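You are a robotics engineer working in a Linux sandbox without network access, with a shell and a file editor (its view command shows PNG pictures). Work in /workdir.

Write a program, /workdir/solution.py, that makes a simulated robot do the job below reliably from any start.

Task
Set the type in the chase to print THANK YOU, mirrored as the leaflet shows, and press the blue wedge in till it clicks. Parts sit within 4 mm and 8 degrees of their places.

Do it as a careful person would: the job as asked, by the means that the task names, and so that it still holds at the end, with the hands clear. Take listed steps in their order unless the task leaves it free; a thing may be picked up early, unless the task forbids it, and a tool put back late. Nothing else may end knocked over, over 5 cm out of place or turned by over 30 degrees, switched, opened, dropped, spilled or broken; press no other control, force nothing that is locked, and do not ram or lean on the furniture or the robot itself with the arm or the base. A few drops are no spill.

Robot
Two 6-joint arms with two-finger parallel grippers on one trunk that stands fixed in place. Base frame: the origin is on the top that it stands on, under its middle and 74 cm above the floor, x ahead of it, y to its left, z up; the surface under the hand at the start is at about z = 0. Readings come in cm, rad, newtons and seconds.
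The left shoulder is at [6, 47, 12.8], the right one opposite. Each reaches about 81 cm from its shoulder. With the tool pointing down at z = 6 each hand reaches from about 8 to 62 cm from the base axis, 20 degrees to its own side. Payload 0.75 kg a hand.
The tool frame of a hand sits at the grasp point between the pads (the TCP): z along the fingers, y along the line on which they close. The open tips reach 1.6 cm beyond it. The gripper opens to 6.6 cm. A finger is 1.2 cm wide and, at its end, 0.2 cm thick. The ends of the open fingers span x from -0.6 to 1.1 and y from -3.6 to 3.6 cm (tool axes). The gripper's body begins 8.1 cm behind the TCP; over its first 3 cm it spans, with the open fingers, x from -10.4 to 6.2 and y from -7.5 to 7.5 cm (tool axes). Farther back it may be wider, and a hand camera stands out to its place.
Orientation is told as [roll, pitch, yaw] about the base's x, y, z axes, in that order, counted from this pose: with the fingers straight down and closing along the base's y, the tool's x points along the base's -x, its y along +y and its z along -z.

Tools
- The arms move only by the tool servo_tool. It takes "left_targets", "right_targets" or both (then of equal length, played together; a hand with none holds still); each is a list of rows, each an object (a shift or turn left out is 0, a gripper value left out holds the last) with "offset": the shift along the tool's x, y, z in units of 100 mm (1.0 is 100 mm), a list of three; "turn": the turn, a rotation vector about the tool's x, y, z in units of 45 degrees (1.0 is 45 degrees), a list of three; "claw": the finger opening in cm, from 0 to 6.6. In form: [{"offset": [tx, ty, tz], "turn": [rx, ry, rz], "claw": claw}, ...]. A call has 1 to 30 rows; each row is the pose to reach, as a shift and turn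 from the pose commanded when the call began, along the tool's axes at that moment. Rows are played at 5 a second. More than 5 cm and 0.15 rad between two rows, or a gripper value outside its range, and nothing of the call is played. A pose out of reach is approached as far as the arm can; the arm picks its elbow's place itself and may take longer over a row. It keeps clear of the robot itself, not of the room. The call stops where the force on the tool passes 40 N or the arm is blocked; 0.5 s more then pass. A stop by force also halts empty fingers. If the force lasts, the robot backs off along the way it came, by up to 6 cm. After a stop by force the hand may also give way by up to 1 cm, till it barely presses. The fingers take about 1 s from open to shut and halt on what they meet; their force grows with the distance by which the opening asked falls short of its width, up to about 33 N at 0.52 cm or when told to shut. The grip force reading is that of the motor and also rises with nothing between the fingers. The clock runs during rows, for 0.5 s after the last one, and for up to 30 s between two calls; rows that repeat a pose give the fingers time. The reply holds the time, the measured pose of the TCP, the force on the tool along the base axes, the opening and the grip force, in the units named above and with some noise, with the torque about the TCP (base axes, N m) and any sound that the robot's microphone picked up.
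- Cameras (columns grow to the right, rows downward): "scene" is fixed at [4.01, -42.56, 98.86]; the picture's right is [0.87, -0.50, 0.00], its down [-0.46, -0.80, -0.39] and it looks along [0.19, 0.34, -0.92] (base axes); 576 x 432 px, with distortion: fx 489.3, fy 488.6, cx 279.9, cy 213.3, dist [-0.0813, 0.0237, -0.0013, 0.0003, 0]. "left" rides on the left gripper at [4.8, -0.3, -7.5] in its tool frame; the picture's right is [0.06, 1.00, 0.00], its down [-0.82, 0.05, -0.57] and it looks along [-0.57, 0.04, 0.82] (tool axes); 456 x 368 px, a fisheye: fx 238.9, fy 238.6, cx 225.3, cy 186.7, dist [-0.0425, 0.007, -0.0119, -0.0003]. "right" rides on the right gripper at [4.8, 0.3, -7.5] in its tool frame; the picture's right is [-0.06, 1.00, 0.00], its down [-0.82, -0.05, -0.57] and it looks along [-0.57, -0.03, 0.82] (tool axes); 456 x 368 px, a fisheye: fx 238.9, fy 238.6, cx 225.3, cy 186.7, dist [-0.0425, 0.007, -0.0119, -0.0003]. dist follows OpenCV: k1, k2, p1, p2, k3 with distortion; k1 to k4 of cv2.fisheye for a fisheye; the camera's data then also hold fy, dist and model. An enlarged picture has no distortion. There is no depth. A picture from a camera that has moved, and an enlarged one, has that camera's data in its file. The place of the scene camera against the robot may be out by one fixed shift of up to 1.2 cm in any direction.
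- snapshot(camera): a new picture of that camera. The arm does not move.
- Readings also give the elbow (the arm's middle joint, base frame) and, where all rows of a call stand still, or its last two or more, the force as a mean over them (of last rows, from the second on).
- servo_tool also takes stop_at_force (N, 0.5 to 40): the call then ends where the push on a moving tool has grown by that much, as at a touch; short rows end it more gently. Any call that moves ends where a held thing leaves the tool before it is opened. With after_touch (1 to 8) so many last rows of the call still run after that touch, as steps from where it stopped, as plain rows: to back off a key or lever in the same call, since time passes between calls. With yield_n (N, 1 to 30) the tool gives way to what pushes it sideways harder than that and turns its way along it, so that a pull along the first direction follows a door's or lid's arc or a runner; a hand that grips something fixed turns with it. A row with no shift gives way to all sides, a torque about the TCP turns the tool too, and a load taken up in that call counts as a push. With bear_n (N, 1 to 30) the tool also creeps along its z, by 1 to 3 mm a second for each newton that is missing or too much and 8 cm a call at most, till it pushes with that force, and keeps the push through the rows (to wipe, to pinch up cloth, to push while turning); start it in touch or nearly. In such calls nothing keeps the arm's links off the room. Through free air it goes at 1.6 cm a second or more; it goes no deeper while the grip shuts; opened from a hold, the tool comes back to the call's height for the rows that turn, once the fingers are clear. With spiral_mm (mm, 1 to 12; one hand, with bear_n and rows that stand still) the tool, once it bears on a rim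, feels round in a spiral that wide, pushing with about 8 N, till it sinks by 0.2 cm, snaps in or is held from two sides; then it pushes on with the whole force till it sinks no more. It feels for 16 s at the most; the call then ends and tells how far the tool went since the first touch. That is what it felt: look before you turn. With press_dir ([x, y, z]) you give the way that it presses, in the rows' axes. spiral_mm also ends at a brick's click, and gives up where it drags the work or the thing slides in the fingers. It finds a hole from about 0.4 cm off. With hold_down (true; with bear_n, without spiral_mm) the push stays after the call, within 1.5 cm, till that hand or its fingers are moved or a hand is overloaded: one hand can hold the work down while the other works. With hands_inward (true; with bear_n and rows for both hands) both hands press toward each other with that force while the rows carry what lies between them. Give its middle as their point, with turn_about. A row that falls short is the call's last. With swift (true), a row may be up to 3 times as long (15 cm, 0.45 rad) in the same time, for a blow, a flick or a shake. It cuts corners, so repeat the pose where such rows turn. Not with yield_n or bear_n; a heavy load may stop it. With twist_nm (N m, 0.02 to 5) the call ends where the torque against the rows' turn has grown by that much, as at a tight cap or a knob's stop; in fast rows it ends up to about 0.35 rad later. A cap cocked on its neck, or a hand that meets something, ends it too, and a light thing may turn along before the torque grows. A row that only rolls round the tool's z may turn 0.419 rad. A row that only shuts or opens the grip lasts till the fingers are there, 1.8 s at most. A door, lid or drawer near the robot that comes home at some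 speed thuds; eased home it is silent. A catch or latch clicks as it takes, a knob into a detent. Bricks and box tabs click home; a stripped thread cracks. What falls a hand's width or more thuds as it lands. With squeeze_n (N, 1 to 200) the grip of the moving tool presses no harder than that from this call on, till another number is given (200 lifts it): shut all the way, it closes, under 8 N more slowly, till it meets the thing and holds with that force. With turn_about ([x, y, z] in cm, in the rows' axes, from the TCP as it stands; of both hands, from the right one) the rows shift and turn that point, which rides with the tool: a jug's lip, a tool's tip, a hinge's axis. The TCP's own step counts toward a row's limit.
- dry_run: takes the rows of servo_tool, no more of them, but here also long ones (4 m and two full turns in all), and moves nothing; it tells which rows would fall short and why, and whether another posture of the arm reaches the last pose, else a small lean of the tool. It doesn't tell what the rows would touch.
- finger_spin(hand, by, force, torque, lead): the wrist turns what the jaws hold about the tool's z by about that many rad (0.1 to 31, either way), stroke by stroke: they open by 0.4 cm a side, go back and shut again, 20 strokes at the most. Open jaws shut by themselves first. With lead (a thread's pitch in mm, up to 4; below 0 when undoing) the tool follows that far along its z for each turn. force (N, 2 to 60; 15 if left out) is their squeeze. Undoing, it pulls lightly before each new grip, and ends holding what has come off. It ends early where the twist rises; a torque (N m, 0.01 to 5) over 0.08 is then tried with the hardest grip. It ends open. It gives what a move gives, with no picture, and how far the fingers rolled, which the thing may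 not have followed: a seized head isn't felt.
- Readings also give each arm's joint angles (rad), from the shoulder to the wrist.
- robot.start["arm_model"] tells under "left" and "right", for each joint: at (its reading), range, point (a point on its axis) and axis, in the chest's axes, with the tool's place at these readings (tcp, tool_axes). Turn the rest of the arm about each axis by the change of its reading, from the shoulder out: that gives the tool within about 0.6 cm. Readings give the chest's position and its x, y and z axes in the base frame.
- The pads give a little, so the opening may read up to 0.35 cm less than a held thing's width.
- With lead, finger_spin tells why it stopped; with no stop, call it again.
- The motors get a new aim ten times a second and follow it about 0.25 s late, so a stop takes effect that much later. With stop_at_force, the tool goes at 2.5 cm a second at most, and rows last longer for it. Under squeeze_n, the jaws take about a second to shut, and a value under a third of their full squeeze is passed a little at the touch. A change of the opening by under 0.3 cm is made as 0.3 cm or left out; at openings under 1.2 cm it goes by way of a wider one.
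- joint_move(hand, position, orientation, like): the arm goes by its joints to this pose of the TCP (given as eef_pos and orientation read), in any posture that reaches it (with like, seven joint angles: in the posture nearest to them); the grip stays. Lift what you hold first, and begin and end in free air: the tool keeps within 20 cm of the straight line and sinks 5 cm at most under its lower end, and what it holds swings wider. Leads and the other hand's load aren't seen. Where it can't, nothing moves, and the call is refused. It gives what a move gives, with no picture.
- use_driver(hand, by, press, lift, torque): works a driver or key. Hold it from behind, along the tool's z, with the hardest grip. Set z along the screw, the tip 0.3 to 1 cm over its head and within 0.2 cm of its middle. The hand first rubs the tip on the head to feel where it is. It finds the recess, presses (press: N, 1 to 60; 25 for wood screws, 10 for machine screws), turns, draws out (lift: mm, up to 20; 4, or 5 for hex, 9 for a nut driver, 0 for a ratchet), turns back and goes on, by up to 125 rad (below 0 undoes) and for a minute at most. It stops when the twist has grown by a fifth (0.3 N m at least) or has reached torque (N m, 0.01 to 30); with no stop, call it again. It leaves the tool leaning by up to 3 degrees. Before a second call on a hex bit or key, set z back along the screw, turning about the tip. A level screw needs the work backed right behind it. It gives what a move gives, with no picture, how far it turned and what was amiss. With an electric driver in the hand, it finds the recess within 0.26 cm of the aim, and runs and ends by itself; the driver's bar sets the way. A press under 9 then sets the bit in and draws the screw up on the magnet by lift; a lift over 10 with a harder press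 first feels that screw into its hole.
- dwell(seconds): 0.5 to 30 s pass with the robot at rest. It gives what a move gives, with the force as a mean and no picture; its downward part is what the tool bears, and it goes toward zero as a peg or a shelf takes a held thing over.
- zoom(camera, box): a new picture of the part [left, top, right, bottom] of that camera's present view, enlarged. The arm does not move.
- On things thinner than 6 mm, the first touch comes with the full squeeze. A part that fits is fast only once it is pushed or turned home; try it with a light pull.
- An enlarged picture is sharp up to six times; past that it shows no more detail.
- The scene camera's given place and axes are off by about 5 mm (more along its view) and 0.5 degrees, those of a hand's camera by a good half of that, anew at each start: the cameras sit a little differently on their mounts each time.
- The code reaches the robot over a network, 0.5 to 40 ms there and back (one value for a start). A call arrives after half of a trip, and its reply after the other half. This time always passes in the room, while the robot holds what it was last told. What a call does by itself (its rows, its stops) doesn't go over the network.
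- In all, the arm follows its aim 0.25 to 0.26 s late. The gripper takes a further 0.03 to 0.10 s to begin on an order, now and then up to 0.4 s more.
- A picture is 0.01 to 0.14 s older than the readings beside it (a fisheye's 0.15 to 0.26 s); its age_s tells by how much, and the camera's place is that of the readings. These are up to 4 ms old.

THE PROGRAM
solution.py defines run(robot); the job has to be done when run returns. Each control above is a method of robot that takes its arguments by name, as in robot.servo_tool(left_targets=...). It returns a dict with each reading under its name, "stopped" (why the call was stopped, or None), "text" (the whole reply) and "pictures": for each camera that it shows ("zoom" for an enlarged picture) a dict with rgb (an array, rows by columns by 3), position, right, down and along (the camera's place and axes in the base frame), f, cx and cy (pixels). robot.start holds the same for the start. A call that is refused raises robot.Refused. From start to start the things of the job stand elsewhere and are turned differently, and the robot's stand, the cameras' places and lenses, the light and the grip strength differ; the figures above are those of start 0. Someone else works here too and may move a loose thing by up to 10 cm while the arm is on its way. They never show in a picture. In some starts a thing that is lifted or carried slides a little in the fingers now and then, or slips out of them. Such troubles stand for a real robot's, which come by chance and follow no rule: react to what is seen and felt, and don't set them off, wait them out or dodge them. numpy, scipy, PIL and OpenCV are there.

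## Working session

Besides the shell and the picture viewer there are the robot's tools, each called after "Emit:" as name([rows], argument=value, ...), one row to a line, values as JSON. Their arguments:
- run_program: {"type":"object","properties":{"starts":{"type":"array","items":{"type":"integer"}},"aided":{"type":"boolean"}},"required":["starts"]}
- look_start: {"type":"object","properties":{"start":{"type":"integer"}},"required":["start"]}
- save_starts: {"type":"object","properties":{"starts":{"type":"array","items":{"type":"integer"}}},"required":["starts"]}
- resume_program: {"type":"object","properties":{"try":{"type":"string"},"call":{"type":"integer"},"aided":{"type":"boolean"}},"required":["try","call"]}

Start 0 reads:
clock: 0.0
left_eef_pos: [32.75, 13.55, 22.07]
left_orientation: [0.009, 0.007, 0.002]
left_ft_force: [0.1, -0.8, -0.4]
left_moment: [-0.02, 0.02, 0.01]
left_gripper_width: 6.59
left_grip_force: 0.0
left_joint angles: [0.897, 0.248, 0.0, 1.269, 0.002, 1.637, 0.897]
left_elbow: [14.2, 36.71, 40.4]
right_eef_pos: [35.23, -22.58, 22.08]
right_orientation: [-0.005, 0.009, 0.004]
right_ft_force: [0.7, 0.1, -0.3]
right_moment: [-0.01, 0.0, -0.01]
right_gripper_width: 6.59
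right_grip_force: 0.1
right_joint angles: [0.695, 0.079, 0.0, 1.499, 0.002, 1.576, 0.691]
right_elbow: [12.4, -41.7, 42.21]
chest position: [0.02, -0.01, 12.8]
chest axes: [[1.0, 0.0004, 0.0], [-0.0004, 1.0, 0.0], [0.0, 0.0, 1.0]]
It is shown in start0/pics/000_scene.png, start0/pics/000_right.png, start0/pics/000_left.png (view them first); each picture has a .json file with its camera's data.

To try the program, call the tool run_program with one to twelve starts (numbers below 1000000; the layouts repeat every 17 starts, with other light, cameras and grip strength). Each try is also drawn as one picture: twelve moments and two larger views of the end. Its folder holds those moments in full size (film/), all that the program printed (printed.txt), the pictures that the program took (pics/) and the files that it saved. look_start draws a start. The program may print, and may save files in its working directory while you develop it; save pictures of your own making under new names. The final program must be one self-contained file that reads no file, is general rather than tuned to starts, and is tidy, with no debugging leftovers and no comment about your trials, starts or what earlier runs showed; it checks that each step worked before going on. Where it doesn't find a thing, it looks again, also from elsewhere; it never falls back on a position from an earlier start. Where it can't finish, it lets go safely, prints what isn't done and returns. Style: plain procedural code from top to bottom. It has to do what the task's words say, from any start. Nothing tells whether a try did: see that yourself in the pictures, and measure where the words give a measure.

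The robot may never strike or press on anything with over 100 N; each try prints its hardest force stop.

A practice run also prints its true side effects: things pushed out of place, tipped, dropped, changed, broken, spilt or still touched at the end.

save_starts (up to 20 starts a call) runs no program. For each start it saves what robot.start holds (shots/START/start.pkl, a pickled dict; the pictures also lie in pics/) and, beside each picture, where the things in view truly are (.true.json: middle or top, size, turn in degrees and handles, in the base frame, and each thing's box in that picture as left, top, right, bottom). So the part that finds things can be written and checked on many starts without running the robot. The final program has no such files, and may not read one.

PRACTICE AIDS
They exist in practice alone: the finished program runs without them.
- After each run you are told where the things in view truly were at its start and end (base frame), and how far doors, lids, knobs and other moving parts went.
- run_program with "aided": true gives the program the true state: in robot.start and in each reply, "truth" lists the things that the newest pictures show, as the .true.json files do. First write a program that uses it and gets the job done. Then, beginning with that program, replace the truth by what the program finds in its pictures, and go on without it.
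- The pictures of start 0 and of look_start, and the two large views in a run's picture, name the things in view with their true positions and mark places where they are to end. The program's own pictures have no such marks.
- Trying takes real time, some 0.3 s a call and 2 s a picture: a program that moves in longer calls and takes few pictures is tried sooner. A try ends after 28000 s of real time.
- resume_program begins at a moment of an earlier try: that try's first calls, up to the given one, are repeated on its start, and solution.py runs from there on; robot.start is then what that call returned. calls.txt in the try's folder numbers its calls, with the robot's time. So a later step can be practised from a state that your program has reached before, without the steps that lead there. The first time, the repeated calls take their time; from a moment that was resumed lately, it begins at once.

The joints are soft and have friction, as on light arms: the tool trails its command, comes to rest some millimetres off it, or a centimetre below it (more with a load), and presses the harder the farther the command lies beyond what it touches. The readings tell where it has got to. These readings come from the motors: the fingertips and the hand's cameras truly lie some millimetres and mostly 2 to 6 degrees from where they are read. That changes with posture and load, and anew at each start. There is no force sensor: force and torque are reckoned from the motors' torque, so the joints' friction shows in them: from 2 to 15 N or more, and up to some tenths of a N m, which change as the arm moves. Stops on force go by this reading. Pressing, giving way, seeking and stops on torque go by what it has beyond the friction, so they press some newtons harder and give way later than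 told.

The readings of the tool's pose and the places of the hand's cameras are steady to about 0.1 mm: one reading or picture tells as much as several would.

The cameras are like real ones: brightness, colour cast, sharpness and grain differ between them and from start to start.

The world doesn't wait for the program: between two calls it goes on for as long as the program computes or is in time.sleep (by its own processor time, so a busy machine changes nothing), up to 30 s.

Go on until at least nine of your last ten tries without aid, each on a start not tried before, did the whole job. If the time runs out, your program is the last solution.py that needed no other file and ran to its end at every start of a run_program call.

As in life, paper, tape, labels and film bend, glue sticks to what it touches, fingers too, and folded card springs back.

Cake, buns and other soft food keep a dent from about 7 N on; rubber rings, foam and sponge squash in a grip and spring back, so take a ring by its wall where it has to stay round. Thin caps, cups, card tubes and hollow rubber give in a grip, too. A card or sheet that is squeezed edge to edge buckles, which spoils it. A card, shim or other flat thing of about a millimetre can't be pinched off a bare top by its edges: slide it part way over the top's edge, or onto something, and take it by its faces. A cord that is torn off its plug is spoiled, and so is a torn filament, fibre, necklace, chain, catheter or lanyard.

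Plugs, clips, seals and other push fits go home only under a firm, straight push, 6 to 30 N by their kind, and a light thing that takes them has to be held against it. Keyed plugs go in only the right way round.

```bash
cd /workdir; ls -laR . | head -50; cat start0/pics/*.json; nproc; free -g; python3 -c "import cv2, numpy, scipy; print(cv2.__version__, numpy.__version__, scipy.__version__)"
```

```text
.:
total 16
drwxr-xr-x  4 agent agent 4096 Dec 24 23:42 .
drwxr-xr-x 22 root  root  4096 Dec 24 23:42 ..
drwxr-xr-x  2 agent agent 4096 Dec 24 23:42 pics
drwxr-xr-x  3 agent agent 4096 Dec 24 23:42 start0

./pics:
total 8
drwxr-xr-x 2 agent agent 4096 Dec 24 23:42 .
drwxr-xr-x 4 agent agent 4096 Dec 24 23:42 ..

./start0:
total 12
drwxr-xr-x 3 agent agent 4096 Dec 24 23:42 .
drwxr-xr-x 4 agent agent 4096 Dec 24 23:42 ..
drwxr-xr-x 2 agent agent 4096 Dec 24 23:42 pics

./start0/pics:
total 884
drwxr-xr-x 2 agent agent   4096 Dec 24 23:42 .
drwxr-xr-x 3 agent agent   4096 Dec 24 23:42 ..
-rw-r--r-- 1 agent agent    270 Jan  1  1970 000_left.json
-rw-r--r-- 1 agent agent 233462 Jan  1  1970 000_left.png
-rw-r--r-- 1 agent agent    274 Jan  1  1970 000_right.json
-rw-r--r-- 1 agent agent 232422 Jan  1  1970 000_right.png
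-rw-r--r-- 1 agent agent    272 Jan  1  1970 000_scene.json
-rw-r--r-- 1 agent agent 416836 Jan  1  1970 000_scene.png
{"position": [28.1, 13.13, 29.65], "right": [-0.0634, 0.9979, 0.0102], "down": [0.8212, 0.0464, 0.5687], "along": [0.567, 0.0444, -0.8225], "f": 238.9, "cx": 225.3, "cy": 186.7, "fy": 238.6, "dist": [-0.0425, 0.007, -0.0119, -0.0003], "model": "fisheye", "age_s": 0.215}{"position": [30.51, -22.25, 29.64], "right": [0.0558, 0.9984, -0.0054], "down": [0.8226, -0.0429, 0.567], "along": [0.5659, -0.0361, -0.8237], "f": 238.9, "cx": 225.3, "cy": 186.7, "fy": 238.6, "dist": [-0.0425, 0.007, -0.0119, -0.0003], "model": "fisheye", "age_s": 0.218}{"position": [4.01, -42.56, 98.86], "right": [0.8672, -0.4979, 0.0], "down": [-0.459, -0.7994, -0.3876], "along": [0.193, 0.3361, -0.9218], "f": 489.3, "cx": 279.9, "cy": 213.3, "fy": 488.6, "dist": [-0.0813, 0.0237, -0.0013, 0.0003, 0], "model": "radial", "age_s": 0.034}2
               total        used        free      shared  buff/cache   available
Mem:               3           0           3           0           0           3
Swap:              0           0           0
4.12.0 2.3.5 1.16.1
```

View /workdir/start0/pics/000_scene.png

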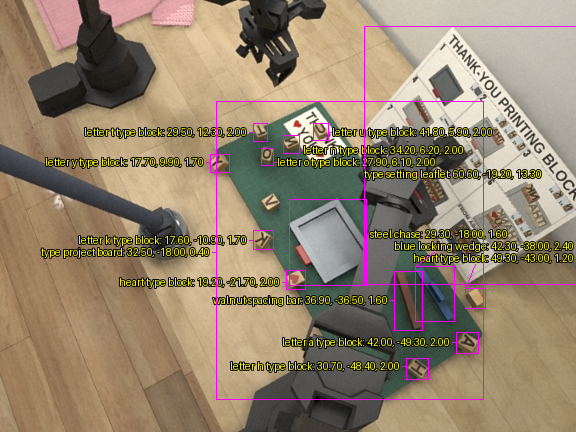

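View /workdir/start0/pics/000_right.png

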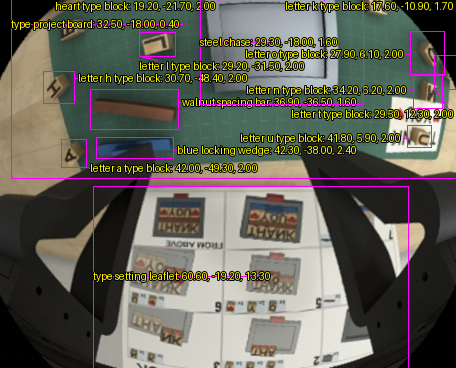

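View /workdir/start0/pics/000_left.png

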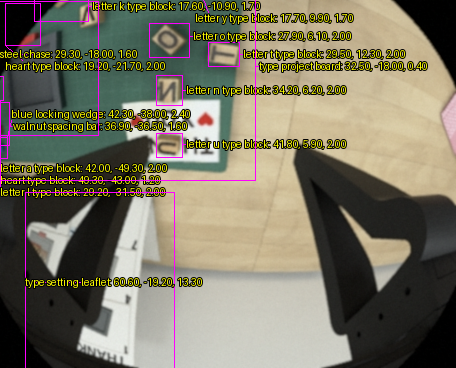

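Emit:
save_starts(starts=[0,1,2,3,4,5,6,7,8,9,10,11,12,13,14,15,16])

```text
shots/0: start.pkl, pics/000_scene.true.json, pics/000_right.true.json, pics/000_left.true.json
shots/1: start.pkl, pics/000_scene.true.json, pics/000_right.true.json, pics/000_left.true.json
shots/2: start.pkl, pics/000_scene.true.json, pics/000_right.true.json, pics/000_left.true.json
shots/3: start.pkl, pics/000_scene.true.json, pics/000_right.true.json, pics/000_left.true.json
shots/4: start.pkl, pics/000_scene.true.json, pics/000_right.true.json, pics/000_left.true.json
shots/5: start.pkl, pics/000_scene.true.json, pics/000_right.true.json, pics/000_left.true.json
shots/6: start.pkl, pics/000_scene.true.json, pics/000_right.true.json, pics/000_left.true.json
shots/7: start.pkl, pics/000_scene.true.json, pics/000_right.true.json, pics/000_left.true.json
shots/8: start.pkl, pics/000_scene.true.json, pics/000_right.true.json, pics/000_left.true.json
shots/9: start.pkl, pics/000_scene.true.json, pics/000_right.true.json, pics/000_left.true.json
shots/10: start.pkl, pics/000_scene.true.json, pics/000_right.true.json, pics/000_left.true.json
shots/11: start.pkl, pics/000_scene.true.json, pics/000_right.true.json, pics/000_left.true.json
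shots/12: start.pkl, pics/000_scene.true.json, pics/000_right.true.json, pics/000_left.true.json
shots/13: start.pkl, pics/000_scene.true.json, pics/000_right.true.json, pics/000_left.true.json
shots/14: start.pkl, pics/000_scene.true.json, pics/000_right.true.json, pics/000_left.true.json
shots/15: start.pkl, pics/000_scene.true.json, pics/000_right.true.json, pics/000_left.true.json
shots/16: start.pkl, pics/000_scene.true.json, pics/000_right.true.json, pics/000_left.true.json
```

Emit:
look_start(start=1)

```text
clock: 0.0
left_eef_pos: [32.24, 14.7, 25.4]
left_orientation: [0.009, 0.007, -0.002]
left_ft_force: [-0.4, 0.4, -1.1]
left_moment: [-0.03, 0.0, -0.02]
left_gripper_width: 6.6
left_grip_force: 0.0
left_joint angles: [0.888, 0.215, 0.0, 1.206, 0.002, 1.735, 0.887]
left_elbow: [13.68, 37.49, 40.92]
right_eef_pos: [33.45, -11.54, 21.93]
right_orientation: [-0.011, 0.01, 0.0]
right_ft_force: [0.5, 0.0, 0.7]
right_moment: [0.0, 0.02, 0.0]
right_gripper_width: 6.6
right_grip_force: 0.1
right_joint angles: [0.911, 0.325, 0.0, 1.161, 0.002, 1.67, 0.909]
right_elbow: [15.3, -35.0, 39.31]
chest position: [0.01, 0.02, 12.81]
chest axes: [[1.0, 0.0, 0.0], [0.0, 1.0, 0.0], [0.0, 0.0, 1.0]]
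pictures: runs/002_start1/pics/000_scene.png, runs/002_start1/pics/000_right.png, runs/002_start1/pics/000_left.png
```

```bash
cd /workdir; ls shots/0 shots/0/pics; cat shots/0/pics/000_scene.true.json; echo; python3 -c "
import pickle
d=pickle.load(open('shots/0/start.pkl','rb'))
for k,v in d.items():
    if k=='pictures':
        for c,p in v.items(): print(c,{a:(b if a!='rgb' else b.shape) for a,b in p.items()})
    else: print(k, repr(v))
"
```

```text
shots/0:
pics
start.pkl

shots/0/pics:
000_left.json
000_left.png
000_left.true.json
000_right.json
000_right.png
000_right.true.json
000_scene.json
000_scene.png
000_scene.true.json
{"time_s": 0.0, "things": [{"name": "letter t type block", "centre": [29.5, 12.3, 2.0], "size": [2.2, 3.0, 2.3], "yaw": 176.0, "tilt": 0, "foot_top_z": [0.8, 3.1], "box": [253, 123, 267, 141]}, {"name": "letter h type block", "centre": [30.7, -48.4, 2.0], "size": [2.3, 3.0, 2.3], "yaw": -157.0, "tilt": 0, "foot_top_z": [0.8, 3.1], "box": [406, 358, 428, 379]}, {"name": "letter a type block", "centre": [42.0, -49.3, 2.0], "size": [2.5, 3.0, 2.3], "yaw": -153.0, "tilt": 0, "foot_top_z": [0.8, 3.1], "box": [456, 332, 478, 353]}, {"name": "letter n type block", "centre": [34.2, 6.2, 2.0], "size": [2.4, 3.0, 2.3], "yaw": -92.0, "tilt": 0, "foot_top_z": [0.8, 3.1], "box": [283, 135, 299, 153]}, {"name": "letter k type block", "centre": [17.6, -10.9, 1.7], "size": [2.4, 3.0, 2.3], "yaw": -68.0, "tilt": 21, "foot_top_z": [0.0, 3.5], "box": [253, 230, 273, 249]}, {"name": "heart type block", "centre": [49.3, -43.0, 1.2], "size": [2.5, 3.0, 2.3], "yaw": 112.0, "tilt": 90, "foot_top_z": [0.0, 2.5], "box": [465, 288, 485, 308]}, {"name": "letter y type block", "centre": [17.7, 9.9, 1.7], "size": [2.5, 3.0, 2.3], "yaw": -90.0, "tilt": 30, "foot_top_z":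 [0.0, 3.5], "box": [210, 154, 229, 172]}, {"name": "letter o type block", "centre": [27.9, 6.1, 2.0], "size": [2.2, 3.0, 2.3], "yaw": 138.0, "tilt": 0, "foot_top_z": [0.8, 3.1], "box": [261, 148, 273, 165]}, {"name": "letter u type block", "centre": [41.8, 5.9, 2.0], "size": [2.2, 3.0, 2.3], "yaw": -4.0, "tilt": 0, "foot_top_z": [0.8, 3.1], "box": [313, 123, 328, 140]}, {"name": "heart type block", "centre": [19.2, -21.7, 2.0], "size": [2.5, 3.0, 2.3], "yaw": 90.0, "tilt": 0, "foot_top_z": [0.8, 3.1], "box": [286, 270, 305, 289]}, {"name": "walnut spacing bar", "centre": [36.9, -36.5, 1.6], "size": [11.8, 1.6, 1.6], "yaw": -107.0, "tilt": 0, "foot_top_z": [0.8, 2.4], "box": [394, 271, 422, 330]}, {"name": "blue locking wedge", "centre": [42.3, -38.0, 2.4], "size": [11.8, 1.6, 3.2], "yaw": -92.0, "tilt": 0, "foot_top_z": [0.8, 4.0], "box": [415, 266, 454, 321]}, {"name": "steel chase", "centre": [29.3, -18.0, 1.6], "size": [14.8, 13.5, 1.5], "yaw": -90.0, "tilt": 0, "foot_top_z": [0.8, 2.3], "box": [289, 199, 366, 285]}, {"name": "type project board", "centre": [32.5, -18.0, 0.4], "size": [64.0, 28.0, 0.8], "yaw": -90.0, "tilt": 0, "foot_top_z": [0.0, 0.8], "box": [216, 101, 483, 399]}, {"name": "letter l type block", "centre": [29.2, -31.5, 2.0], "size": [2.0, 3.0, 2.3], "yaw": -176.0, "tilt": 0, "foot_top_z": [0.8, 3.1]}, {"name": "type setting leaflet", "centre": [60.6, -19.2, 13.3], "size": [42.0, 19.3, 26.5], "yaw": -93.0, "tilt": 0, "foot_top_z": [0.0, 26.5], "box": [364, 26, 583, 284]}]}
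stopped None
text 'clock: 0.0\nleft_eef_pos: [32.75, 13.55, 22.07]\nleft_orientation: [0.009, 0.007, 0.002]\nleft_ft_force: [0.1, -0.8, -0.4]\nleft_moment: [-0.02, 0.02, 0.01]\nleft_gripper_width: 6.59\nleft_grip_force: 0.0\nleft_joint angles: [0.897, 0.248, 0.0, 1.269, 0.002, 1.637, 0.897]\nleft_elbow: [14.2, 36.71, 40.4]\nright_eef_pos: [35.23, -22.58, 22.08]\nright_orientation: [-0.005, 0.009, 0.004]\nright_ft_force: [0.7, 0.1, -0.3]\nright_moment: [-0.01, 0.0, -0.01]\nright_gripper_width: 6.59\nright_grip_force: 0.1\nright_joint angles: [0.695, 0.079, 0.0, 1.499, 0.002, 1.576, 0.691]\nright_elbow: [12.4, -41.7, 42.21]\nchest position: [0.02, -0.01, 12.8]\nchest axes: [[1.0, 0.0004, 0.0], [-0.0004, 1.0, 0.0], [0.0, 0.0, 1.0]]'
clock 0.0
left_eef_pos [32.75, 13.55, 22.07]
left_orientation [0.009, 0.007, 0.002]
left_ft_force [0.1, -0.8, -0.4]
left_moment [-0.02, 0.02, 0.01]
left_gripper_width 6.59
left_grip_force 0.0
left_joint angles [0.897, 0.248, 0.0, 1.269, 0.002, 1.637, 0.897]
left_elbow [14.2, 36.71, 40.4]
right_eef_pos [35.23, -22.58, 22.08]
right_orientation [-0.005, 0.009, 0.004]
right_ft_force [0.7, 0.1, -0.3]
right_moment [-0.01, 0.0, -0.01]
right_gripper_width 6.59
right_grip_force 0.1
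right_joint angles [0.695, 0.079, 0.0, 1.499, 0.002, 1.576, 0.691]
right_elbow [12.4, -41.7, 42.21]
chest position [0.02, -0.01, 12.8]
chest axes [[1.0, 0.0004, 0.0], [-0.0004, 1.0, 0.0], [0.0, 0.0, 1.0]]
scene {'position': array([  4.01, -42.56,  98.86]), 'right': array([ 0.8672, -0.4979,  0.    ]), 'down': array([-0.459 , -0.7994, -0.3876]), 'along': array([ 0.193 ,  0.3361, -0.9218]), 'f': 489.3, 'cx': 279.9, 'cy': 213.3, 'fy': 488.6, 'dist': array([-0.0813,  0.0237, -0.0013,  0.0003,  0.    ]), 'model': 'radial', 'age_s': 0.034, 'rgb': (432, 576, 3)}
right {'position': array([ 30.51, -22.25,  29.64]), 'right': array([ 0.0558,  0.9984, -0.0054]), 'down': array([ 0.8226, -0.0429,  0.567 ]), 'along': array([ 0.5659, -0.0361, -0.8237]), 'f': 238.9, 'cx': 225.3, 'cy': 186.7, 'fy': 238.6, 'dist': array([-0.0425,  0.007 , -0.0119, -0.0003]), 'model': 'fisheye', 'age_s': 0.218, 'rgb': (368, 456, 3)}
left {'position': array([28.1 , 13.13, 29.65]), 'right': array([-0.0634,  0.9979,  0.0102]), 'down': array([0.8212, 0.0464, 0.5687]), 'along': array([ 0.567 ,  0.0444, -0.8225]), 'f': 238.9, 'cx': 225.3, 'cy': 186.7, 'fy': 238.6, 'dist': array([-0.0425,  0.007 , -0.0119, -0.0003]), 'model': 'fisheye', 'age_s': 0.215, 'rgb': (368, 456, 3)}
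arm_model {'left': {'at': [0.89658, 0.24801, 0.0, 1.2692, 0.00105, 1.63677, 0.89797], 'range': [[-3.05433, 3.05433], [-1.81514, 1.22173], [0.0, 0.0], [0.03491, 3.10669], [-3.05433, 3.05433], [-1.8326, 2.19911], [-3.05433, 3.05433]], 'point': [[6.0, 47.0, -4.8], [6.0, 47.0, 0.0], [6.0, 47.0, 0.0], [14.2, 36.74, 27.62], [26.67, 21.14, 28.69], [32.91, 13.34, 29.23], [32.82, 13.43, 18.76]], 'axis': [[0.0, 0.0, -1.0], [0.7811, 0.6244, 0.0], [0.0, 0.0, 0.0], [0.7811, 0.6244, 0.0], [-0.6235, 0.78, -0.0535], [0.7812, 0.6243, -0.001], [0.0086, -0.0091, 0.9999]], 'slides': [False, False, False, False, False, False, False], 'tcp': [32.74, 13.52, 9.26], 'tool_axes': [[-1.0, -0.0022, 0.0078], [-0.0021, 1.0, 0.0091], [-0.0078, 0.0091, -0.9999]]}, 'right': {'at': [0.69499, 0.07837, 0.0, 1.49854, 0.00227, 1.57603, 0.6915], 'range': [[-3.05433, 3.05433], [-1.81514, 1.22173], [0.0, 0.0], [0.03491, 3.10669], [-3.05433, 3.05433], [-1.8326, 2.19911], [-3.05433, 3.05433]], 'point': [[6.0, -47.0, -4.8], [6.0, -47.0, 0.0], [6.0, -47.0, 0.0], [12.36, -41.7, 29.45], [27.72, -28.89, 29.32], [35.4, -22.48, 29.26], [35.3, -22.54, 18.79]], 'axis': [[0.0, 0.0, 1.0], [-0.6404, 0.768, 0.0], [0.0, 0.0, 0.0], [-0.6404, 0.768, 0.0], [0.768, 0.6404, -0.006], [-0.6404, 0.7681, 0.0023], [-0.0102, -0.0054, -0.9999]], 'slides': [False, False, False, False, False, False, False], 'tcp': [35.21, -22.59, 9.29], 'tool_axes': [[-1.0, -0.0027, 0.0094], [-0.0028, 1.0, -0.0054], [-0.0094, -0.0054, -0.9999]]}}
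```

```bash
cd /workdir; mkdir -p tmp; python3 -c "
import cv2, numpy as np
ims=[cv2.imread(f'shots/{i}/pics/000_scene.png') for i in range(17)]
for k in range(3):
    sub=ims[k*6:k*6+6]
    while len(sub)<6: sub.append(np.zeros_like(ims[0]))
    cv2.imwrite(f'tmp/sc{k}.png',np.vstack([np.hstack(sub[:3]),np.hstack(sub[3:])]))
"
```

```text
(no output)
```

View /workdir/tmp/sc0.png

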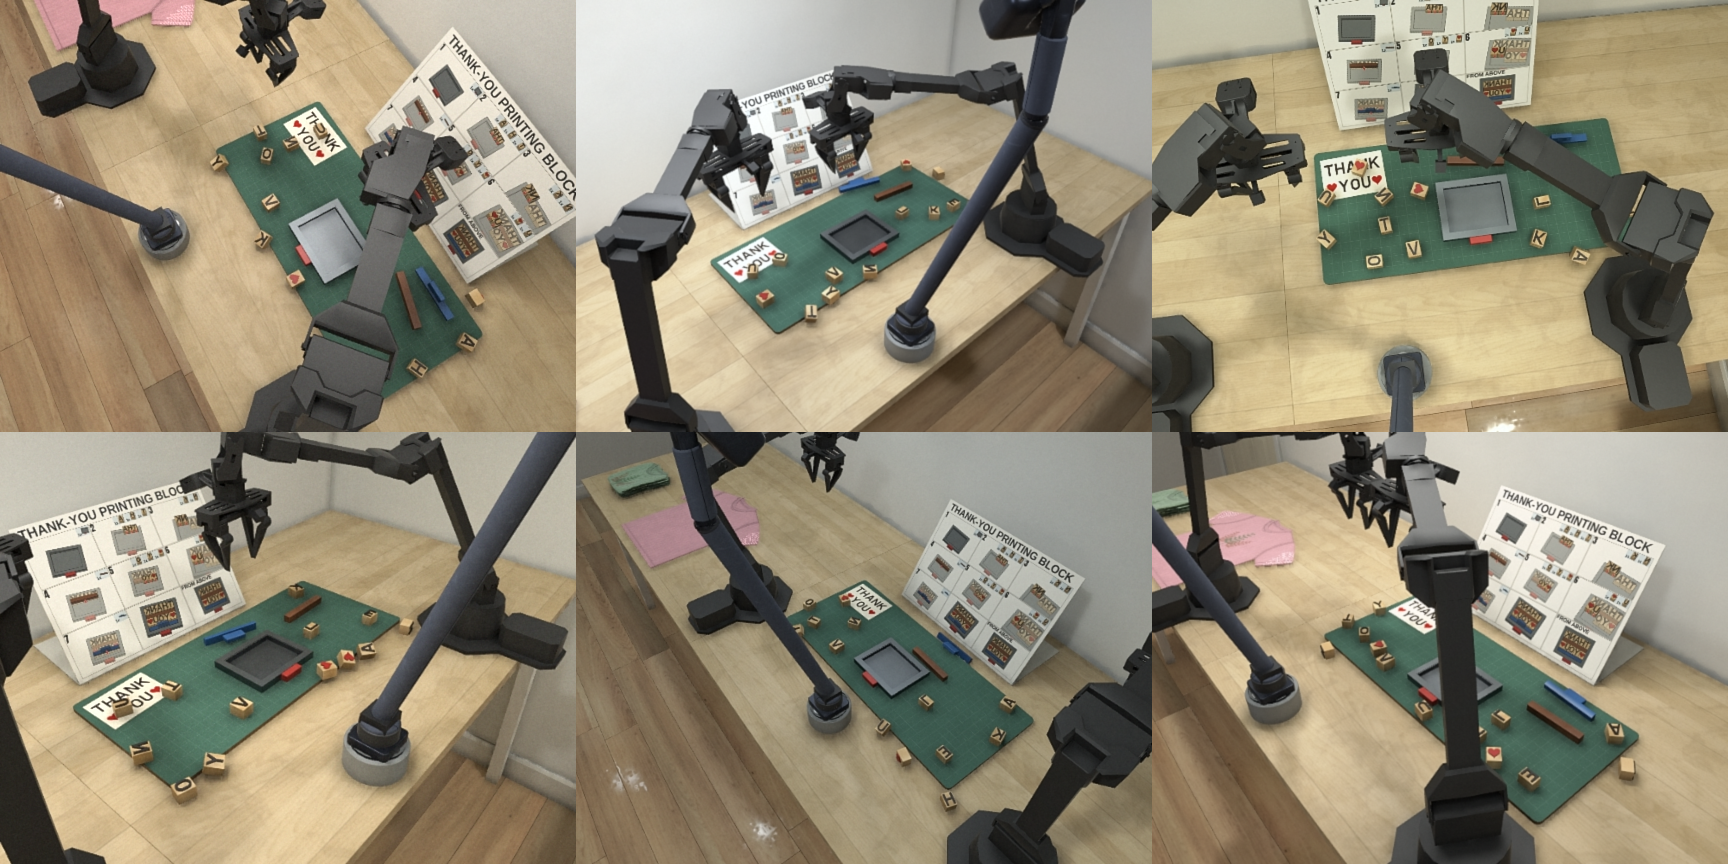

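```bash
cd /workdir; python3 -c "
import json
for i in range(17):
    seen={}
    for c in ['scene','left','right']:
        for t in json.load(open(f'shots/{i}/pics/000_{c}.true.json'))['things']:
            seen[(t['name'],tuple(t['centre']))]=t
    print('---',i)
    s=[]
    for k,t in seen.items():
        n=t['name'].replace('letter ','').replace(' type block','').replace('type ','')
        s.append(f\"{n.split()[-1]}({t['centre'][0]:.0f},{t['centre'][1]:.0f},y{t['yaw']:.0f}\"+(f\",T{t['tilt']}\" if t['tilt'] else '')+')')
    print(' '.join(s))
"
```

```text
--- 0
t(30,12,y176) h(31,-48,y-157) a(42,-49,y-153) n(34,6,y-92) k(18,-11,y-68,T21) heart(49,-43,y112,T90) y(18,10,y-90,T30) o(28,6,y138) u(42,6,y-4) heart(19,-22,y90) bar(37,-36,y-107) wedge(42,-38,y-92) chase(29,-18,y-90) board(32,-18,y-90) l(29,-32,y-176) leaflet(61,-19,y-93)
--- 1
t(18,11,y58,T22) h(20,-44,y1) a(36,-48,y-36,T90) n(19,-6,y144) k(24,-33,y48) heart(44,-43,y62) y(19,5,y-171) o(35,7,y127) u(36,14,y52) heart(27,16,y2) bar(38,-32,y-97) wedge(47,-27,y75,T90) chase(29,-13,y-90) board(32,-13,y-90) l(29,-26,y-176) v(23,0,y-86)
--- 2
t(29,0,y-85) h(25,-48,y2) a(17,-37,y149,T27) n(35,0,y-144) k(22,-29,y63) heart(35,-7,y-27) y(27,12,y-49) o(22,3,y180) u(36,12,y50) heart(42,4,y-118) bar(40,-20,y82) wedge(42,-38,y-92) chase(29,-18,y-90) board(32,-18,y-90) v(23,-4,y-86) l(29,-32,y-176)
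--- 3
t(36,10,y104) h(16,-37,y-100,T90) a(17,-23,y-35,T26) n(27,23,y154) k(43,-33,y-102) heart(18,-18,y53,T24) y(17,17,y-50,T17) o(17,24,y166) u(38,19,y-20) heart(19,-13,y-25) bar(36,-28,y-88) wedge(41,-10,y-105,T90) chase(29,-8,y-90) board(32,-8,y-90) l(29,-22,y-176) v(23,6,y-86)
--- 4
t(13,27,y21) h(7,-32,y-20) a(34,-24,y11) n(22,20,y27) k(25,-28,y-73) heart(6,-19,y70,T90) y(8,27,y59,T25) o(16,33,y99) u(7,-11,y-80,T21) heart(25,29,y165) bar(28,-3,y-93) wedge(37,-2,y-91,T67) e(13,-24,y1)
--- 5
t(25,13,y133) h(38,-53,y-51,T90) a(42,-47,y135) n(16,8,y88,T90) k(23,-32,y-88) heart(22,-37,y-43) y(34,13,y-19) o(25,6,y-34) u(20,-21,y170) heart(24,0,y-107) bar(36,-38,y-88) wedge(44,-36,y87,T90) v(23,-4,y-86) chase(29,-18,y-90) board(32,-18,y-90) l(29,-32,y-176)
--- 6
t(35,12,y-77) h(33,-35,y-180) a(30,-26,y-76) n(17,-13,y48,T16) k(21,-25,y-174) heart(17,-31,y-119,T15) y(21,20,y78) o(37,23,y-8) u(20,25,y127,T19) heart(19,14,y-105) bar(36,-28,y-88) wedge(42,-19,y-6,T90) chase(29,-8,y-90) board(32,-8,y-90) l(29,-22,y-176) v(23,6,y-86)
--- 7
t(17,14,y78,T18) h(19,-27,y-165) a(34,-49,y-134) n(15,-9,y-158,T90) k(28,-46,y-101) heart(43,-42,y66) y(38,12,y28) o(32,13,y103) u(30,4,y127) heart(25,12,y65) bar(36,-38,y-88) wedge(41,-26,y-96,T90) v(23,-4,y-86) chase(29,-18,y-90) board(32,-18,y-90) l(29,-32,y-176)
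--- 8
t(31,-2,y175) h(37,-42,y148) a(27,-46,y8,T19) n(29,10,y45) k(21,-29,y172) heart(29,-37,y21) y(29,4,y-164) o(34,5,y168) u(24,22,y104,T90) heart(39,14,y-15) bar(41,-33,y152) wedge(43,-18,y94,T90) v(23,0,y-86) chase(29,-13,y-90) board(32,-13,y-90) l(29,-26,y-176)
--- 9
t(40,17,y-69) h(40,-39,y-137) a(48,-37,y-100,T22) n(17,8,y12) k(31,9,y54) heart(17,-37,y-79,T22) y(20,23,y-75) o(26,22,y-80) u(33,21,y-73) heart(36,5,y162) bar(48,-22,y85,T90) wedge(38,-22,y135,T90) v(23,6,y-86) chase(29,-8,y-90) board(32,-8,y-90) l(29,-22,y-176)
--- 10
t(32,8,y-138) h(20,-20,y-77) a(18,-34,y71,T31) n(35,3,y-159) k(35,-39,y-166) heart(25,-28,y-144) y(27,23,y-146) o(28,15,y152) u(19,22,y-107) heart(19,-14,y-42) bar(41,-3,y-76) wedge(44,-29,y-97,T90) chase(29,-8,y-90) board(32,-8,y-90) v(23,6,y-86) l(29,-22,y-176)
--- 11
t(20,21,y154) h(32,-27,y-61) a(20,-19,y3) n(18,-5,y-89,T25) k(29,-34,y-25) heart(19,-30,y17) y(19,28,y-30) o(36,17,y-5) u(35,28,y1) heart(26,26,y-137) bar(36,-23,y-88) wedge(42,-6,y116,T90) e(23,-29,y1) l(29,-16,y-176) v(23,10,y-86)
--- 12
t(16,-20,y162,T90) h(35,-52,y-44,T15) a(29,-51,y143,T20) n(17,5,y144,T18) k(20,-30,y49) heart(49,-41,y-64,T90) y(37,13,y100) o(29,14,y4) u(22,2,y-77) heart(36,6,y80) bar(36,-38,y-88) wedge(42,-38,y-92) chase(29,-18,y-90) board(32,-18,y-90) v(23,-4,y-86) l(29,-32,y-176)
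--- 13
t(36,14,y-99) h(27,-42,y79) a(35,-42,y49) n(19,15,y-168,T20) k(17,-15,y-58,T16) heart(32,-52,y-103,T90) y(19,3,y-139) o(35,9,y135) u(30,-8,y14) heart(16,8,y105,T90) bar(44,-25,y134) wedge(43,-38,y-80,T90) v(23,-4,y-86) chase(29,-18,y-90) board(32,-18,y-90) l(29,-32,y-176)
--- 14
t(36,27,y-38) h(33,-32,y175,T90) a(14,6,y-141) n(31,13,y-115) k(25,-24,y2) heart(15,-7,y94) y(20,27,y-122) o(20,33,y139) u(12,-3,y2) heart(31,36,y-6,T18) bar(32,-18,y-88) wedge(38,-11,y69,T90) e(18,-24,y1) v(18,16,y-86) l(24,-12,y-176)
--- 15
t(18,1,y-71,T21) h(42,-32,y81) a(36,-39,y128) n(17,12,y25,T25) k(30,-34,y-30) heart(38,-34,y-169) y(20,-10,y-176) o(39,16,y-136) u(33,8,y-34) heart(19,-4,y-57) bar(44,-22,y-99) wedge(38,-14,y-88,T90) v(23,6,y-86) l(29,-22,y-176) chase(29,-8,y-90) board(32,-8,y-90)
--- 16
t(28,8,y120) h(20,-7,y-162) a(19,-26,y170) n(16,-14,y-111,T90) k(18,-32,y113,T20) heart(38,-38,y118) y(20,18,y35) o(34,23,y75) u(36,10,y95) heart(42,16,y-107) bar(43,-28,y-96) wedge(42,-15,y93,T90) chase(29,-8,y-90) board(32,-8,y-90) l(29,-22,y-176) v(23,6,y-86)
```

```bash
cd /workdir; cat > solution.py <<'EOF'
import numpy as np
def run(robot):
    print([m for m in dir(robot) if not m.startswith('_')])
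    r=robot.zoom(camera='scene', box=[150,0,400,140]); print(r['text']); print({k:v for k,v in r['pictures']['zoom'].items() if k!='rgb'}, r['pictures']['zoom']['rgb'].shape)
    r=robot.zoom(camera='right', box=[120,180,360,368]); print(r['text']); print({k:v for k,v in r['pictures']['zoom'].items() if k!='rgb'}, r['pictures']['zoom']['rgb'].shape)
    r=robot.zoom(camera='right', box=[220,185,320,265]); print(r['text']); print({k:v for k,v in r['pictures']['zoom'].items() if k!='rgb'}, r['pictures']['zoom']['rgb'].shape)
    r=robot.zoom(camera='right', box=[130,185,230,265]); print(r['text'])
    r=robot.zoom(camera='right', box=[200,0,360,120]); print(r['text'])
    r=robot.zoom(camera='right', box=[40,60,200,180]); print(r['text'])
    print(r.keys())
    print(r.get('truth'))
    r=robot.servo_tool(right_targets=[{'offset':[0,0,-0.1]}])
    print(r['text'], r.keys(), r['pictures'].keys())
    print(r.get('truth'))
EOF
```

```text
(no output)
```

Emit:
run_program(starts=[0], aided=true)

```text
start 0: the program ran to its end; ended at 1 s after 7 calls; force stops 0; side effects: none; picture: runs/003_start0/film.png
truly, at the start (base frame, cm): letter t type block middle [29.5, 12.3, 2.0], turned 176.0 degrees; letter h type block middle [30.7, -48.4, 2.0], turned -157.0 degrees; letter a type block middle [42.0, -49.3, 2.0], turned -153.0 degrees; letter n type block middle [34.2, 6.2, 2.0], turned -92.0 degrees; letter k type block middle [17.6, -10.9, 1.7], turned -68.0 degrees; heart type block middle [49.3, -43.0, 1.2], turned 112.0 degrees; letter y type block middle [17.7, 9.9, 1.7], turned -90.0 degrees; letter o type block middle [27.9, 6.1, 2.0], turned 138.0 degrees; letter u type block middle [41.8, 5.9, 2.0], turned -4.0 degrees;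 heart type block middle [19.2, -21.7, 2.0], turned 90.0 degrees; walnut spacing bar middle [36.9, -36.5, 1.6], turned -107.0 degrees; blue locking wedge middle [42.3, -38.0, 2.4], turned -92.0 degrees; steel chase middle [29.3, -18.0, 1.6], turned -90.0 degrees; type project board middle [32.5, -18.0, 0.4], turned -90.0 degrees; letter l type block middle [29.2, -31.5, 2.0], turned -176.0 degrees; type setting leaflet middle [60.6, -19.2, 13.3], turned -93.0 degrees
truly, at the end (base frame, cm): letter t type block middle [29.5, 12.3, 2.0], turned 176.0 degrees; letter h type block middle [30.7, -48.4, 2.0], turned -157.0 degrees; letter a type block middle [42.0, -49.3, 2.0], turned -153.0 degrees; letter n type block middle [34.2, 6.2, 2.0], turned -92.0 degrees; letter k type block middle [17.6, -10.9, 1.7], turned -68.0 degrees; heart type block middle [49.3, -43.0, 1.2], turned 112.0 degrees; letter y type block middle [17.7, 9.9, 1.7], turned -90.0 degrees; letter o type block middle [27.9, 6.1, 2.0], turned 138.0 degrees; letter u type block middle [41.8, 5.9, 2.0], turned -4.0 degrees; heart type block middle [19.2, -21.7, 2.0], turned 90.0 degrees; walnut spacing bar middle [36.9, -36.5, 1.6], turned -107.0 degrees; blue locking wedge middle [42.3, -38.0, 2.4], turned -92.0 degrees; steel chase middle [29.3, -18.0, 1.6], turned -90.0 degrees; type project board middle [32.5, -18.0, 0.4], turned -90.0 degrees; letter l type block middle [29.2, -31.5, 2.0], turned -176.0 degrees; letter v type block middle [23.0, -4.5, 2.0], turned -86.0 degrees
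les', 'left_elbow', 'right_eef_pos', 'right_orientation', 'right_ft_force', 'right_moment', 'right_gripper_width', 'right_grip_force', 'right_joint angles', 'right_elbow', "right joints allow a turn about the tool's z of", 'chest position', 'chest axes', 'truth', 'pictures']) dict_keys([])
[{'name': 'letter t type block', 'centre': [29.5, 12.3, 2.0], 'size': [2.2, 3.0, 2.3], 'yaw': 176.0, 'tilt': 0, 'foot_top_z': [0.8, 3.1]}, {'name': 'letter h type block', 'centre': [30.7, -48.4, 2.0], 'size': [2.3, 3.0, 2.3], 'yaw': -157.0, 'tilt': 0, 'foot_top_z': [0.8, 3.1]}, {'name': 'letter a type block', 'centre': [42.0, -49.3, 2.0], 'size': [2.5, 3.0, 2.3], 'yaw': -153.0, 'tilt': 0, 'foot_top_z': [0.8, 3.1]}, {'name': 'letter n type block', 'centre': [34.2, 6.2, 2.0], 'size': [2.4, 3.0, 2.3], 'yaw': -92.0, 'tilt': 0, 'foot_top_z': [0.8, 3.1]}, {'name': 'letter k type block', 'centre': [17.6, -10.9, 1.7], 'size': [2.4, 3.0, 2.3], 'yaw': -68.0, 'tilt': 21, 'foot_top_z': [0.0, 3.5]}, {'name': 'heart type block', 'centre': [49.3, -43.0, 1.2], 'size': [2.5, 3.0, 2.3], 'yaw': 112.0, 'tilt': 90, 'foot_top_z': [0.0, 2.5]}, {'name': 'letter y type block', 'centre': [17.7, 9.9, 1.7], 'size': [2.5, 3.0, 2.3], 'yaw': -90.0, 'tilt': 30, 'foot_top_z': [0.0, 3.5]}, {'name': 'letter o type block', 'centre': [27.9, 6.1, 2.0], 'size': [2.2, 3.0, 2.3], 'yaw': 138.0, 'tilt': 0, 'foot_top_z': [0.8, 3.1]}, {'name': 'letter u type block', 'centre': [41.8, 5.9, 2.0], 'size': [2.2, 3.0, 2.3], 'yaw': -4.0, 'tilt': 0, 'foot_top_z': [0.8, 3.1]}, {'name': 'heart type block', 'centre': [19.2, -21.7, 2.0], 'size': [2.5, 3.0, 2.3], 'yaw': 90.0, 'tilt': 0, 'foot_top_z': [0.8, 3.1]}, {'name': 'walnut spacing bar', 'centre': [36.9, -36.5, 1.6], 'size': [11.8, 1.6, 1.6], 'yaw': -107.0, 'tilt': 0, 'foot_top_z': [0.8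, 2.4]}, {'name': 'blue locking wedge', 'centre': [42.3, -38.0, 2.4], 'size': [11.8, 1.6, 3.2], 'yaw': -92.0, 'tilt': 0, 'foot_top_z': [0.8, 4.0]}, {'name': 'steel chase', 'centre': [29.3, -18.0, 1.6], 'size': [14.8, 13.5, 1.5], 'yaw': -90.0, 'tilt': 0, 'foot_top_z': [0.8, 2.3]}, {'name': 'type project board', 'centre': [32.5, -18.0, 0.4], 'size': [64.0, 28.0, 0.8], 'yaw': -90.0, 'tilt': 0, 'foot_top_z': [0.0, 0.8]}, {'name': 'letter l type block', 'centre': [29.2, -31.5, 2.0], 'size': [2.0, 3.0, 2.3], 'yaw': -176.0, 'tilt': 0, 'foot_top_z': [0.8, 3.1]}, {'name': 'letter v type block', 'centre': [23.0, -4.5, 2.0], 'size': [2.6, 3.0, 2.3], 'yaw': -86.0, 'tilt': 0, 'foot_top_z': [0.8, 3.1]}]
```

```bash
cd /workdir; ls -R runs/003_start0; cut -c1-900 runs/003_start0/printed.txt | head -120; cat runs/003_start0/calls.txt
```

```text
runs/003_start0:
calls.txt
film
film.png
pics
printed.txt
solution.py

runs/003_start0/film:
00_0s.png
01_0s.png
02_0s.png
03_0s.png
04_0s.png
05_0s.png
06_1s.png
07_1s.png
08_1s.png
09_1s.png
10_1s.png
11_1s.png

runs/003_start0/pics:
000_left.json
000_left.png
000_right.json
000_right.png
000_scene.json
000_scene.png
001_zoom.json
001_zoom.png
002_zoom.json
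002_zoom.png
003_zoom.json
003_zoom.png
004_zoom.json
004_zoom.png
005_zoom.json
005_zoom.png
006_zoom.json
006_zoom.png
['Refused', 'start']
2.26 times; it has an f, cx and cy of its own
{'position': array([  4.01, -42.56,  98.86]), 'right': array([ 0.8672, -0.4979,  0.    ]), 'down': array([-0.459 , -0.7994, -0.3876]), 'along': array([ 0.193 ,  0.3361, -0.9218]), 'f': 1106.2, 'cx': 299.3, 'cy': 533.3, 'age_s': 0.041} (435, 576, 3)
1.22 times; it has an f, cx and cy of its own
{'position': array([ 30.5 , -22.26,  29.64]), 'right': array([ 0.0562,  0.9984, -0.0055]), 'down': array([ 0.8226, -0.0432,  0.567 ]), 'along': array([ 0.5659, -0.0363, -0.8237]), 'f': 291.9, 'cx': 189.2, 'cy': 52.9, 'age_s': 0.222} (456, 456, 3)
4.11 times; it has an f, cx and cy of its own
{'position': array([ 30.5 , -22.26,  29.64]), 'right': array([ 0.0562,  0.9984, -0.0055]), 'down': array([ 0.8226, -0.0433,  0.567 ]), 'along': array([ 0.5659, -0.0364, -0.8237]), 'f': 981.0, 'cx': 22.7, 'cy': 52.1, 'age_s': 0.229} (456, 456, 3)
4.10 times; it has an f, cx and cy of its own
1.76 times; it has an f, cx and cy of its own
1.68 times; it has an f, cx and cy of its own
dict_keys(['stopped', 'text', '1.68 times; it has an f, cx and cy of its own', 'truth', 'pictures'])
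[{'name': 'letter t type block', 'centre': [29.5, 12.3, 2.0], 'size': [2.2, 3.0, 2.3], 'yaw': 176.0, 'tilt': 0, 'foot_top_z': [0.8, 3.1]}, {'name': 'letter h type block', 'centre': [30.7, -48.4, 2.0], 'size': [2.3, 3.0, 2.3], 'yaw': -157.0, 'tilt': 0, 'foot_top_z': [0.8, 3.1]}, {'name': 'letter a type block', 'centre': [42.0, -49.3, 2.0], 'size': [2.5, 3.0, 2.3], 'yaw': -153.0, 'tilt': 0, 'foot_top_z': [0.8, 3.1]}, {'name': 'letter n type block', 'centre': [34.2, 6.2, 2.0], 'size': [2.4, 3.0, 2.3], 'yaw': -92.0, 'tilt': 0, 'foot_top_z': [0.8, 3.1]}, {'name': 'letter k type block', 'centre': [17.6, -10.9, 1.7], 'size': [2.4, 3.0, 2.3], 'yaw': -68.0, 'tilt': 21, 'foot_top_z': [0.0, 3.5]}, {'name': 'heart type block', 'centre': [49.3, -43.0, 1.2], 'size': [2.5, 3.0, 2.3], 'yaw': 112.0, 'tilt': 90, 'foot_top_z': [0.0, 2.5]}, {'name': 'letter y type block', 'centre': [17.7, 9.9, 1.7], 'size':
clock: 1.0
left_eef_pos: [32.75, 13.54, 22.07]
left_orientation: [0.009, 0.007, 0.002]
left_ft_force: [-1.6, 1.5, -0.9]
left_moment: [-0.01, -0.11, 0.0]
left_gripper_width: 6.59
left_grip_force: 0.0
left_joint angles: [0.897, 0.248, 0.0, 1.269, 0.002, 1.637, 0.897]
left_elbow: [14.2, 36.71, 40.4]
right_eef_pos: [35.11, -22.68, 22.8]
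right_orientation: [-0.009, 0.014, 0.003]
right_ft_force: [-6.0, -5.1, -6.9]
right_moment: [0.2, -0.12, 0.01]
right_gripper_width: 6.59
right_grip_force: 0.0
right_joint angles: [0.695, 0.079, 0.0, 1.475, 0.002, 1.606, 0.691]
right_elbow: [12.4, -41.7, 42.21]
right joints allow a turn about the tool's z of: [2.269, -3.665]
chest position: [0.02, -0.01, 12.8]
chest axes: [[1.0, 0.0, 0.0], [0.0, 1.0, 0.0], [0.0, 0.0, 1.0]] dict_keys(['stopped', 'text', 'clock', 'left_eef_pos', 'left_orientation', 'left_ft_force', 'left_moment', 'left_gripper_width', 'left_grip_force', 'left_joint angles', 'left_elbow', 'right_eef_pos', 'right_orientation', 'right_ft_force', 'right_moment', 'right_gripper_width', 'right_grip_force', 'right_joint angles', 'right_elbow', "right joints allow a turn about the tool's z of", 'chest position', 'chest axes', 'truth', 'pictures']) dict_keys([])
[{'name': 'letter t type block', 'centre': [29.5, 12.3, 2.0], 'size': [2.2, 3.0, 2.3], 'yaw': 176.0, 'tilt': 0, 'foot_top_z': [0.8, 3.1]}, {'name': 'letter h type block', 'centre': [30.7, -48.4, 2.0], 'size': [2.3, 3.0, 2.3], 'yaw': -157.0, 'tilt': 0, 'foot_top_z': [0.8, 3.1]}, {'name': 'letter a type block', 'centre': [42.0, -49.3, 2.0], 'size': [2.5, 3.0, 2.3], 'yaw': -153.0, 'tilt': 0, 'foot_top_z': [0.8, 3.1]}, {'name': 'letter n type block', 'centre': [34.2, 6.2, 2.0], 'size': [2.4, 3.0, 2.3], 'yaw': -92.0, 'tilt': 0, 'foot_top_z': [0.8, 3.1]}, {'name': 'letter k type block', 'centre': [17.6, -10.9, 1.7], 'size': [2.4, 3.0, 2.3], 'yaw': -68.0, 'tilt': 21, 'foot_top_z': [0.0, 3.5]}, {'name': 'heart type block', 'centre': [49.3, -43.0, 1.2], 'size': [2.5, 3.0, 2.3], 'yaw': 112.0, 'tilt': 90, 'foot_top_z': [0.0, 2.5]}, {'name': 'letter y type block', 'centre': [17.7, 9.9, 1.7], 'size':
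1 0.0 s zoom
2 0.1 s zoom
3 0.1 s zoom
4 0.1 s zoom
5 0.2 s zoom
6 0.2 s zoom
7 1.0 s servo_tool
```

View /workdir/runs/003_start0/film.png

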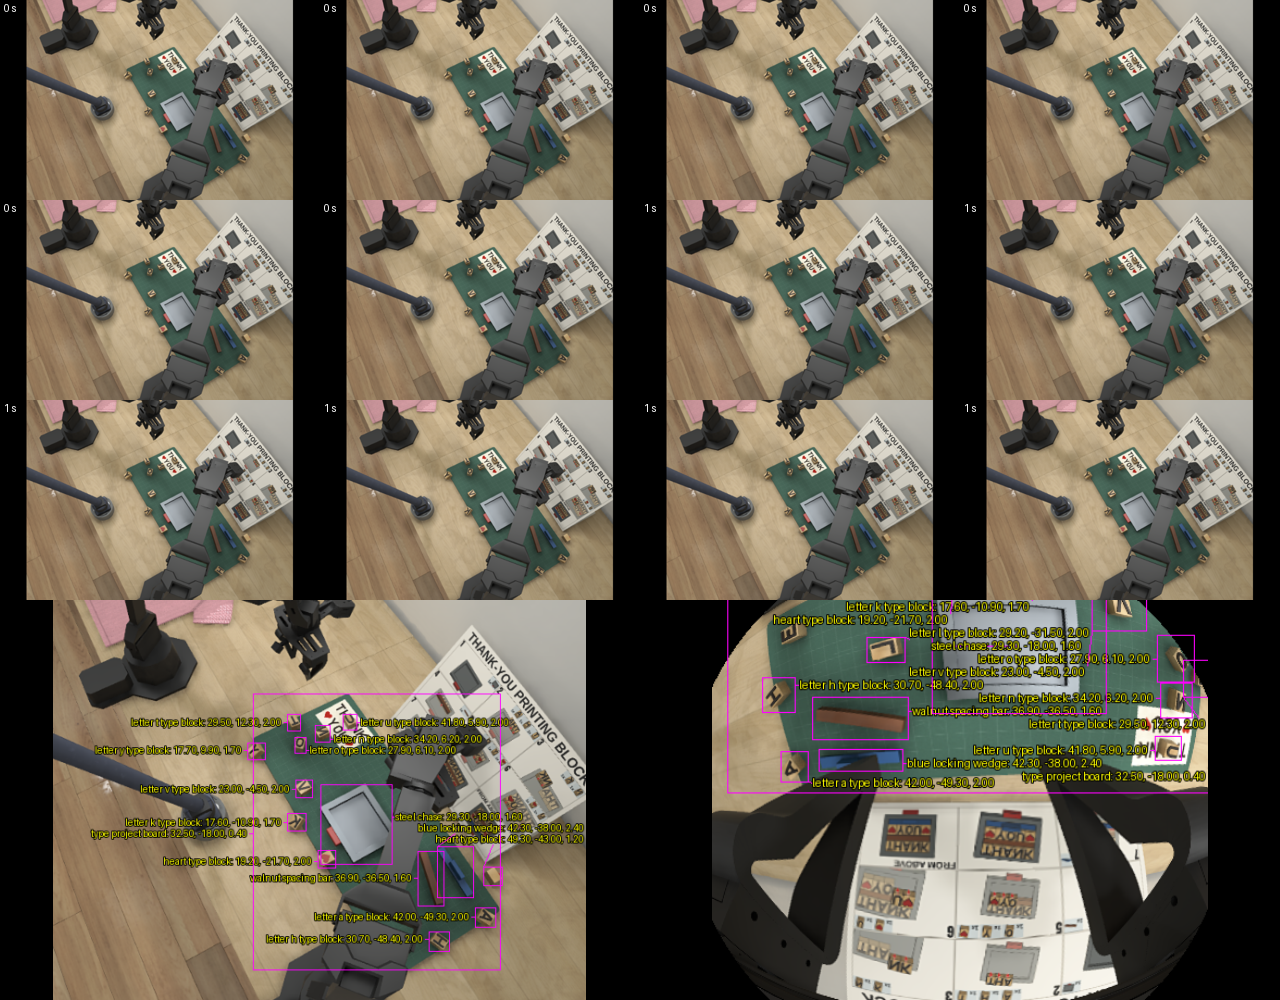

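```bash
cd /workdir; python3 -c "
import cv2, numpy as np
ims=[cv2.imread(f'runs/003_start0/pics/00{i}_zoom.png') for i in range(2,7)]
ims=[cv2.rotate(i,cv2.ROTATE_180) for i in ims]
ims.append(np.zeros_like(ims[0]))
cv2.imwrite('tmp/a.png',np.vstack([np.hstack(ims[:3]),np.hstack(ims[3:])]))
"
```

```text
(no output)
```

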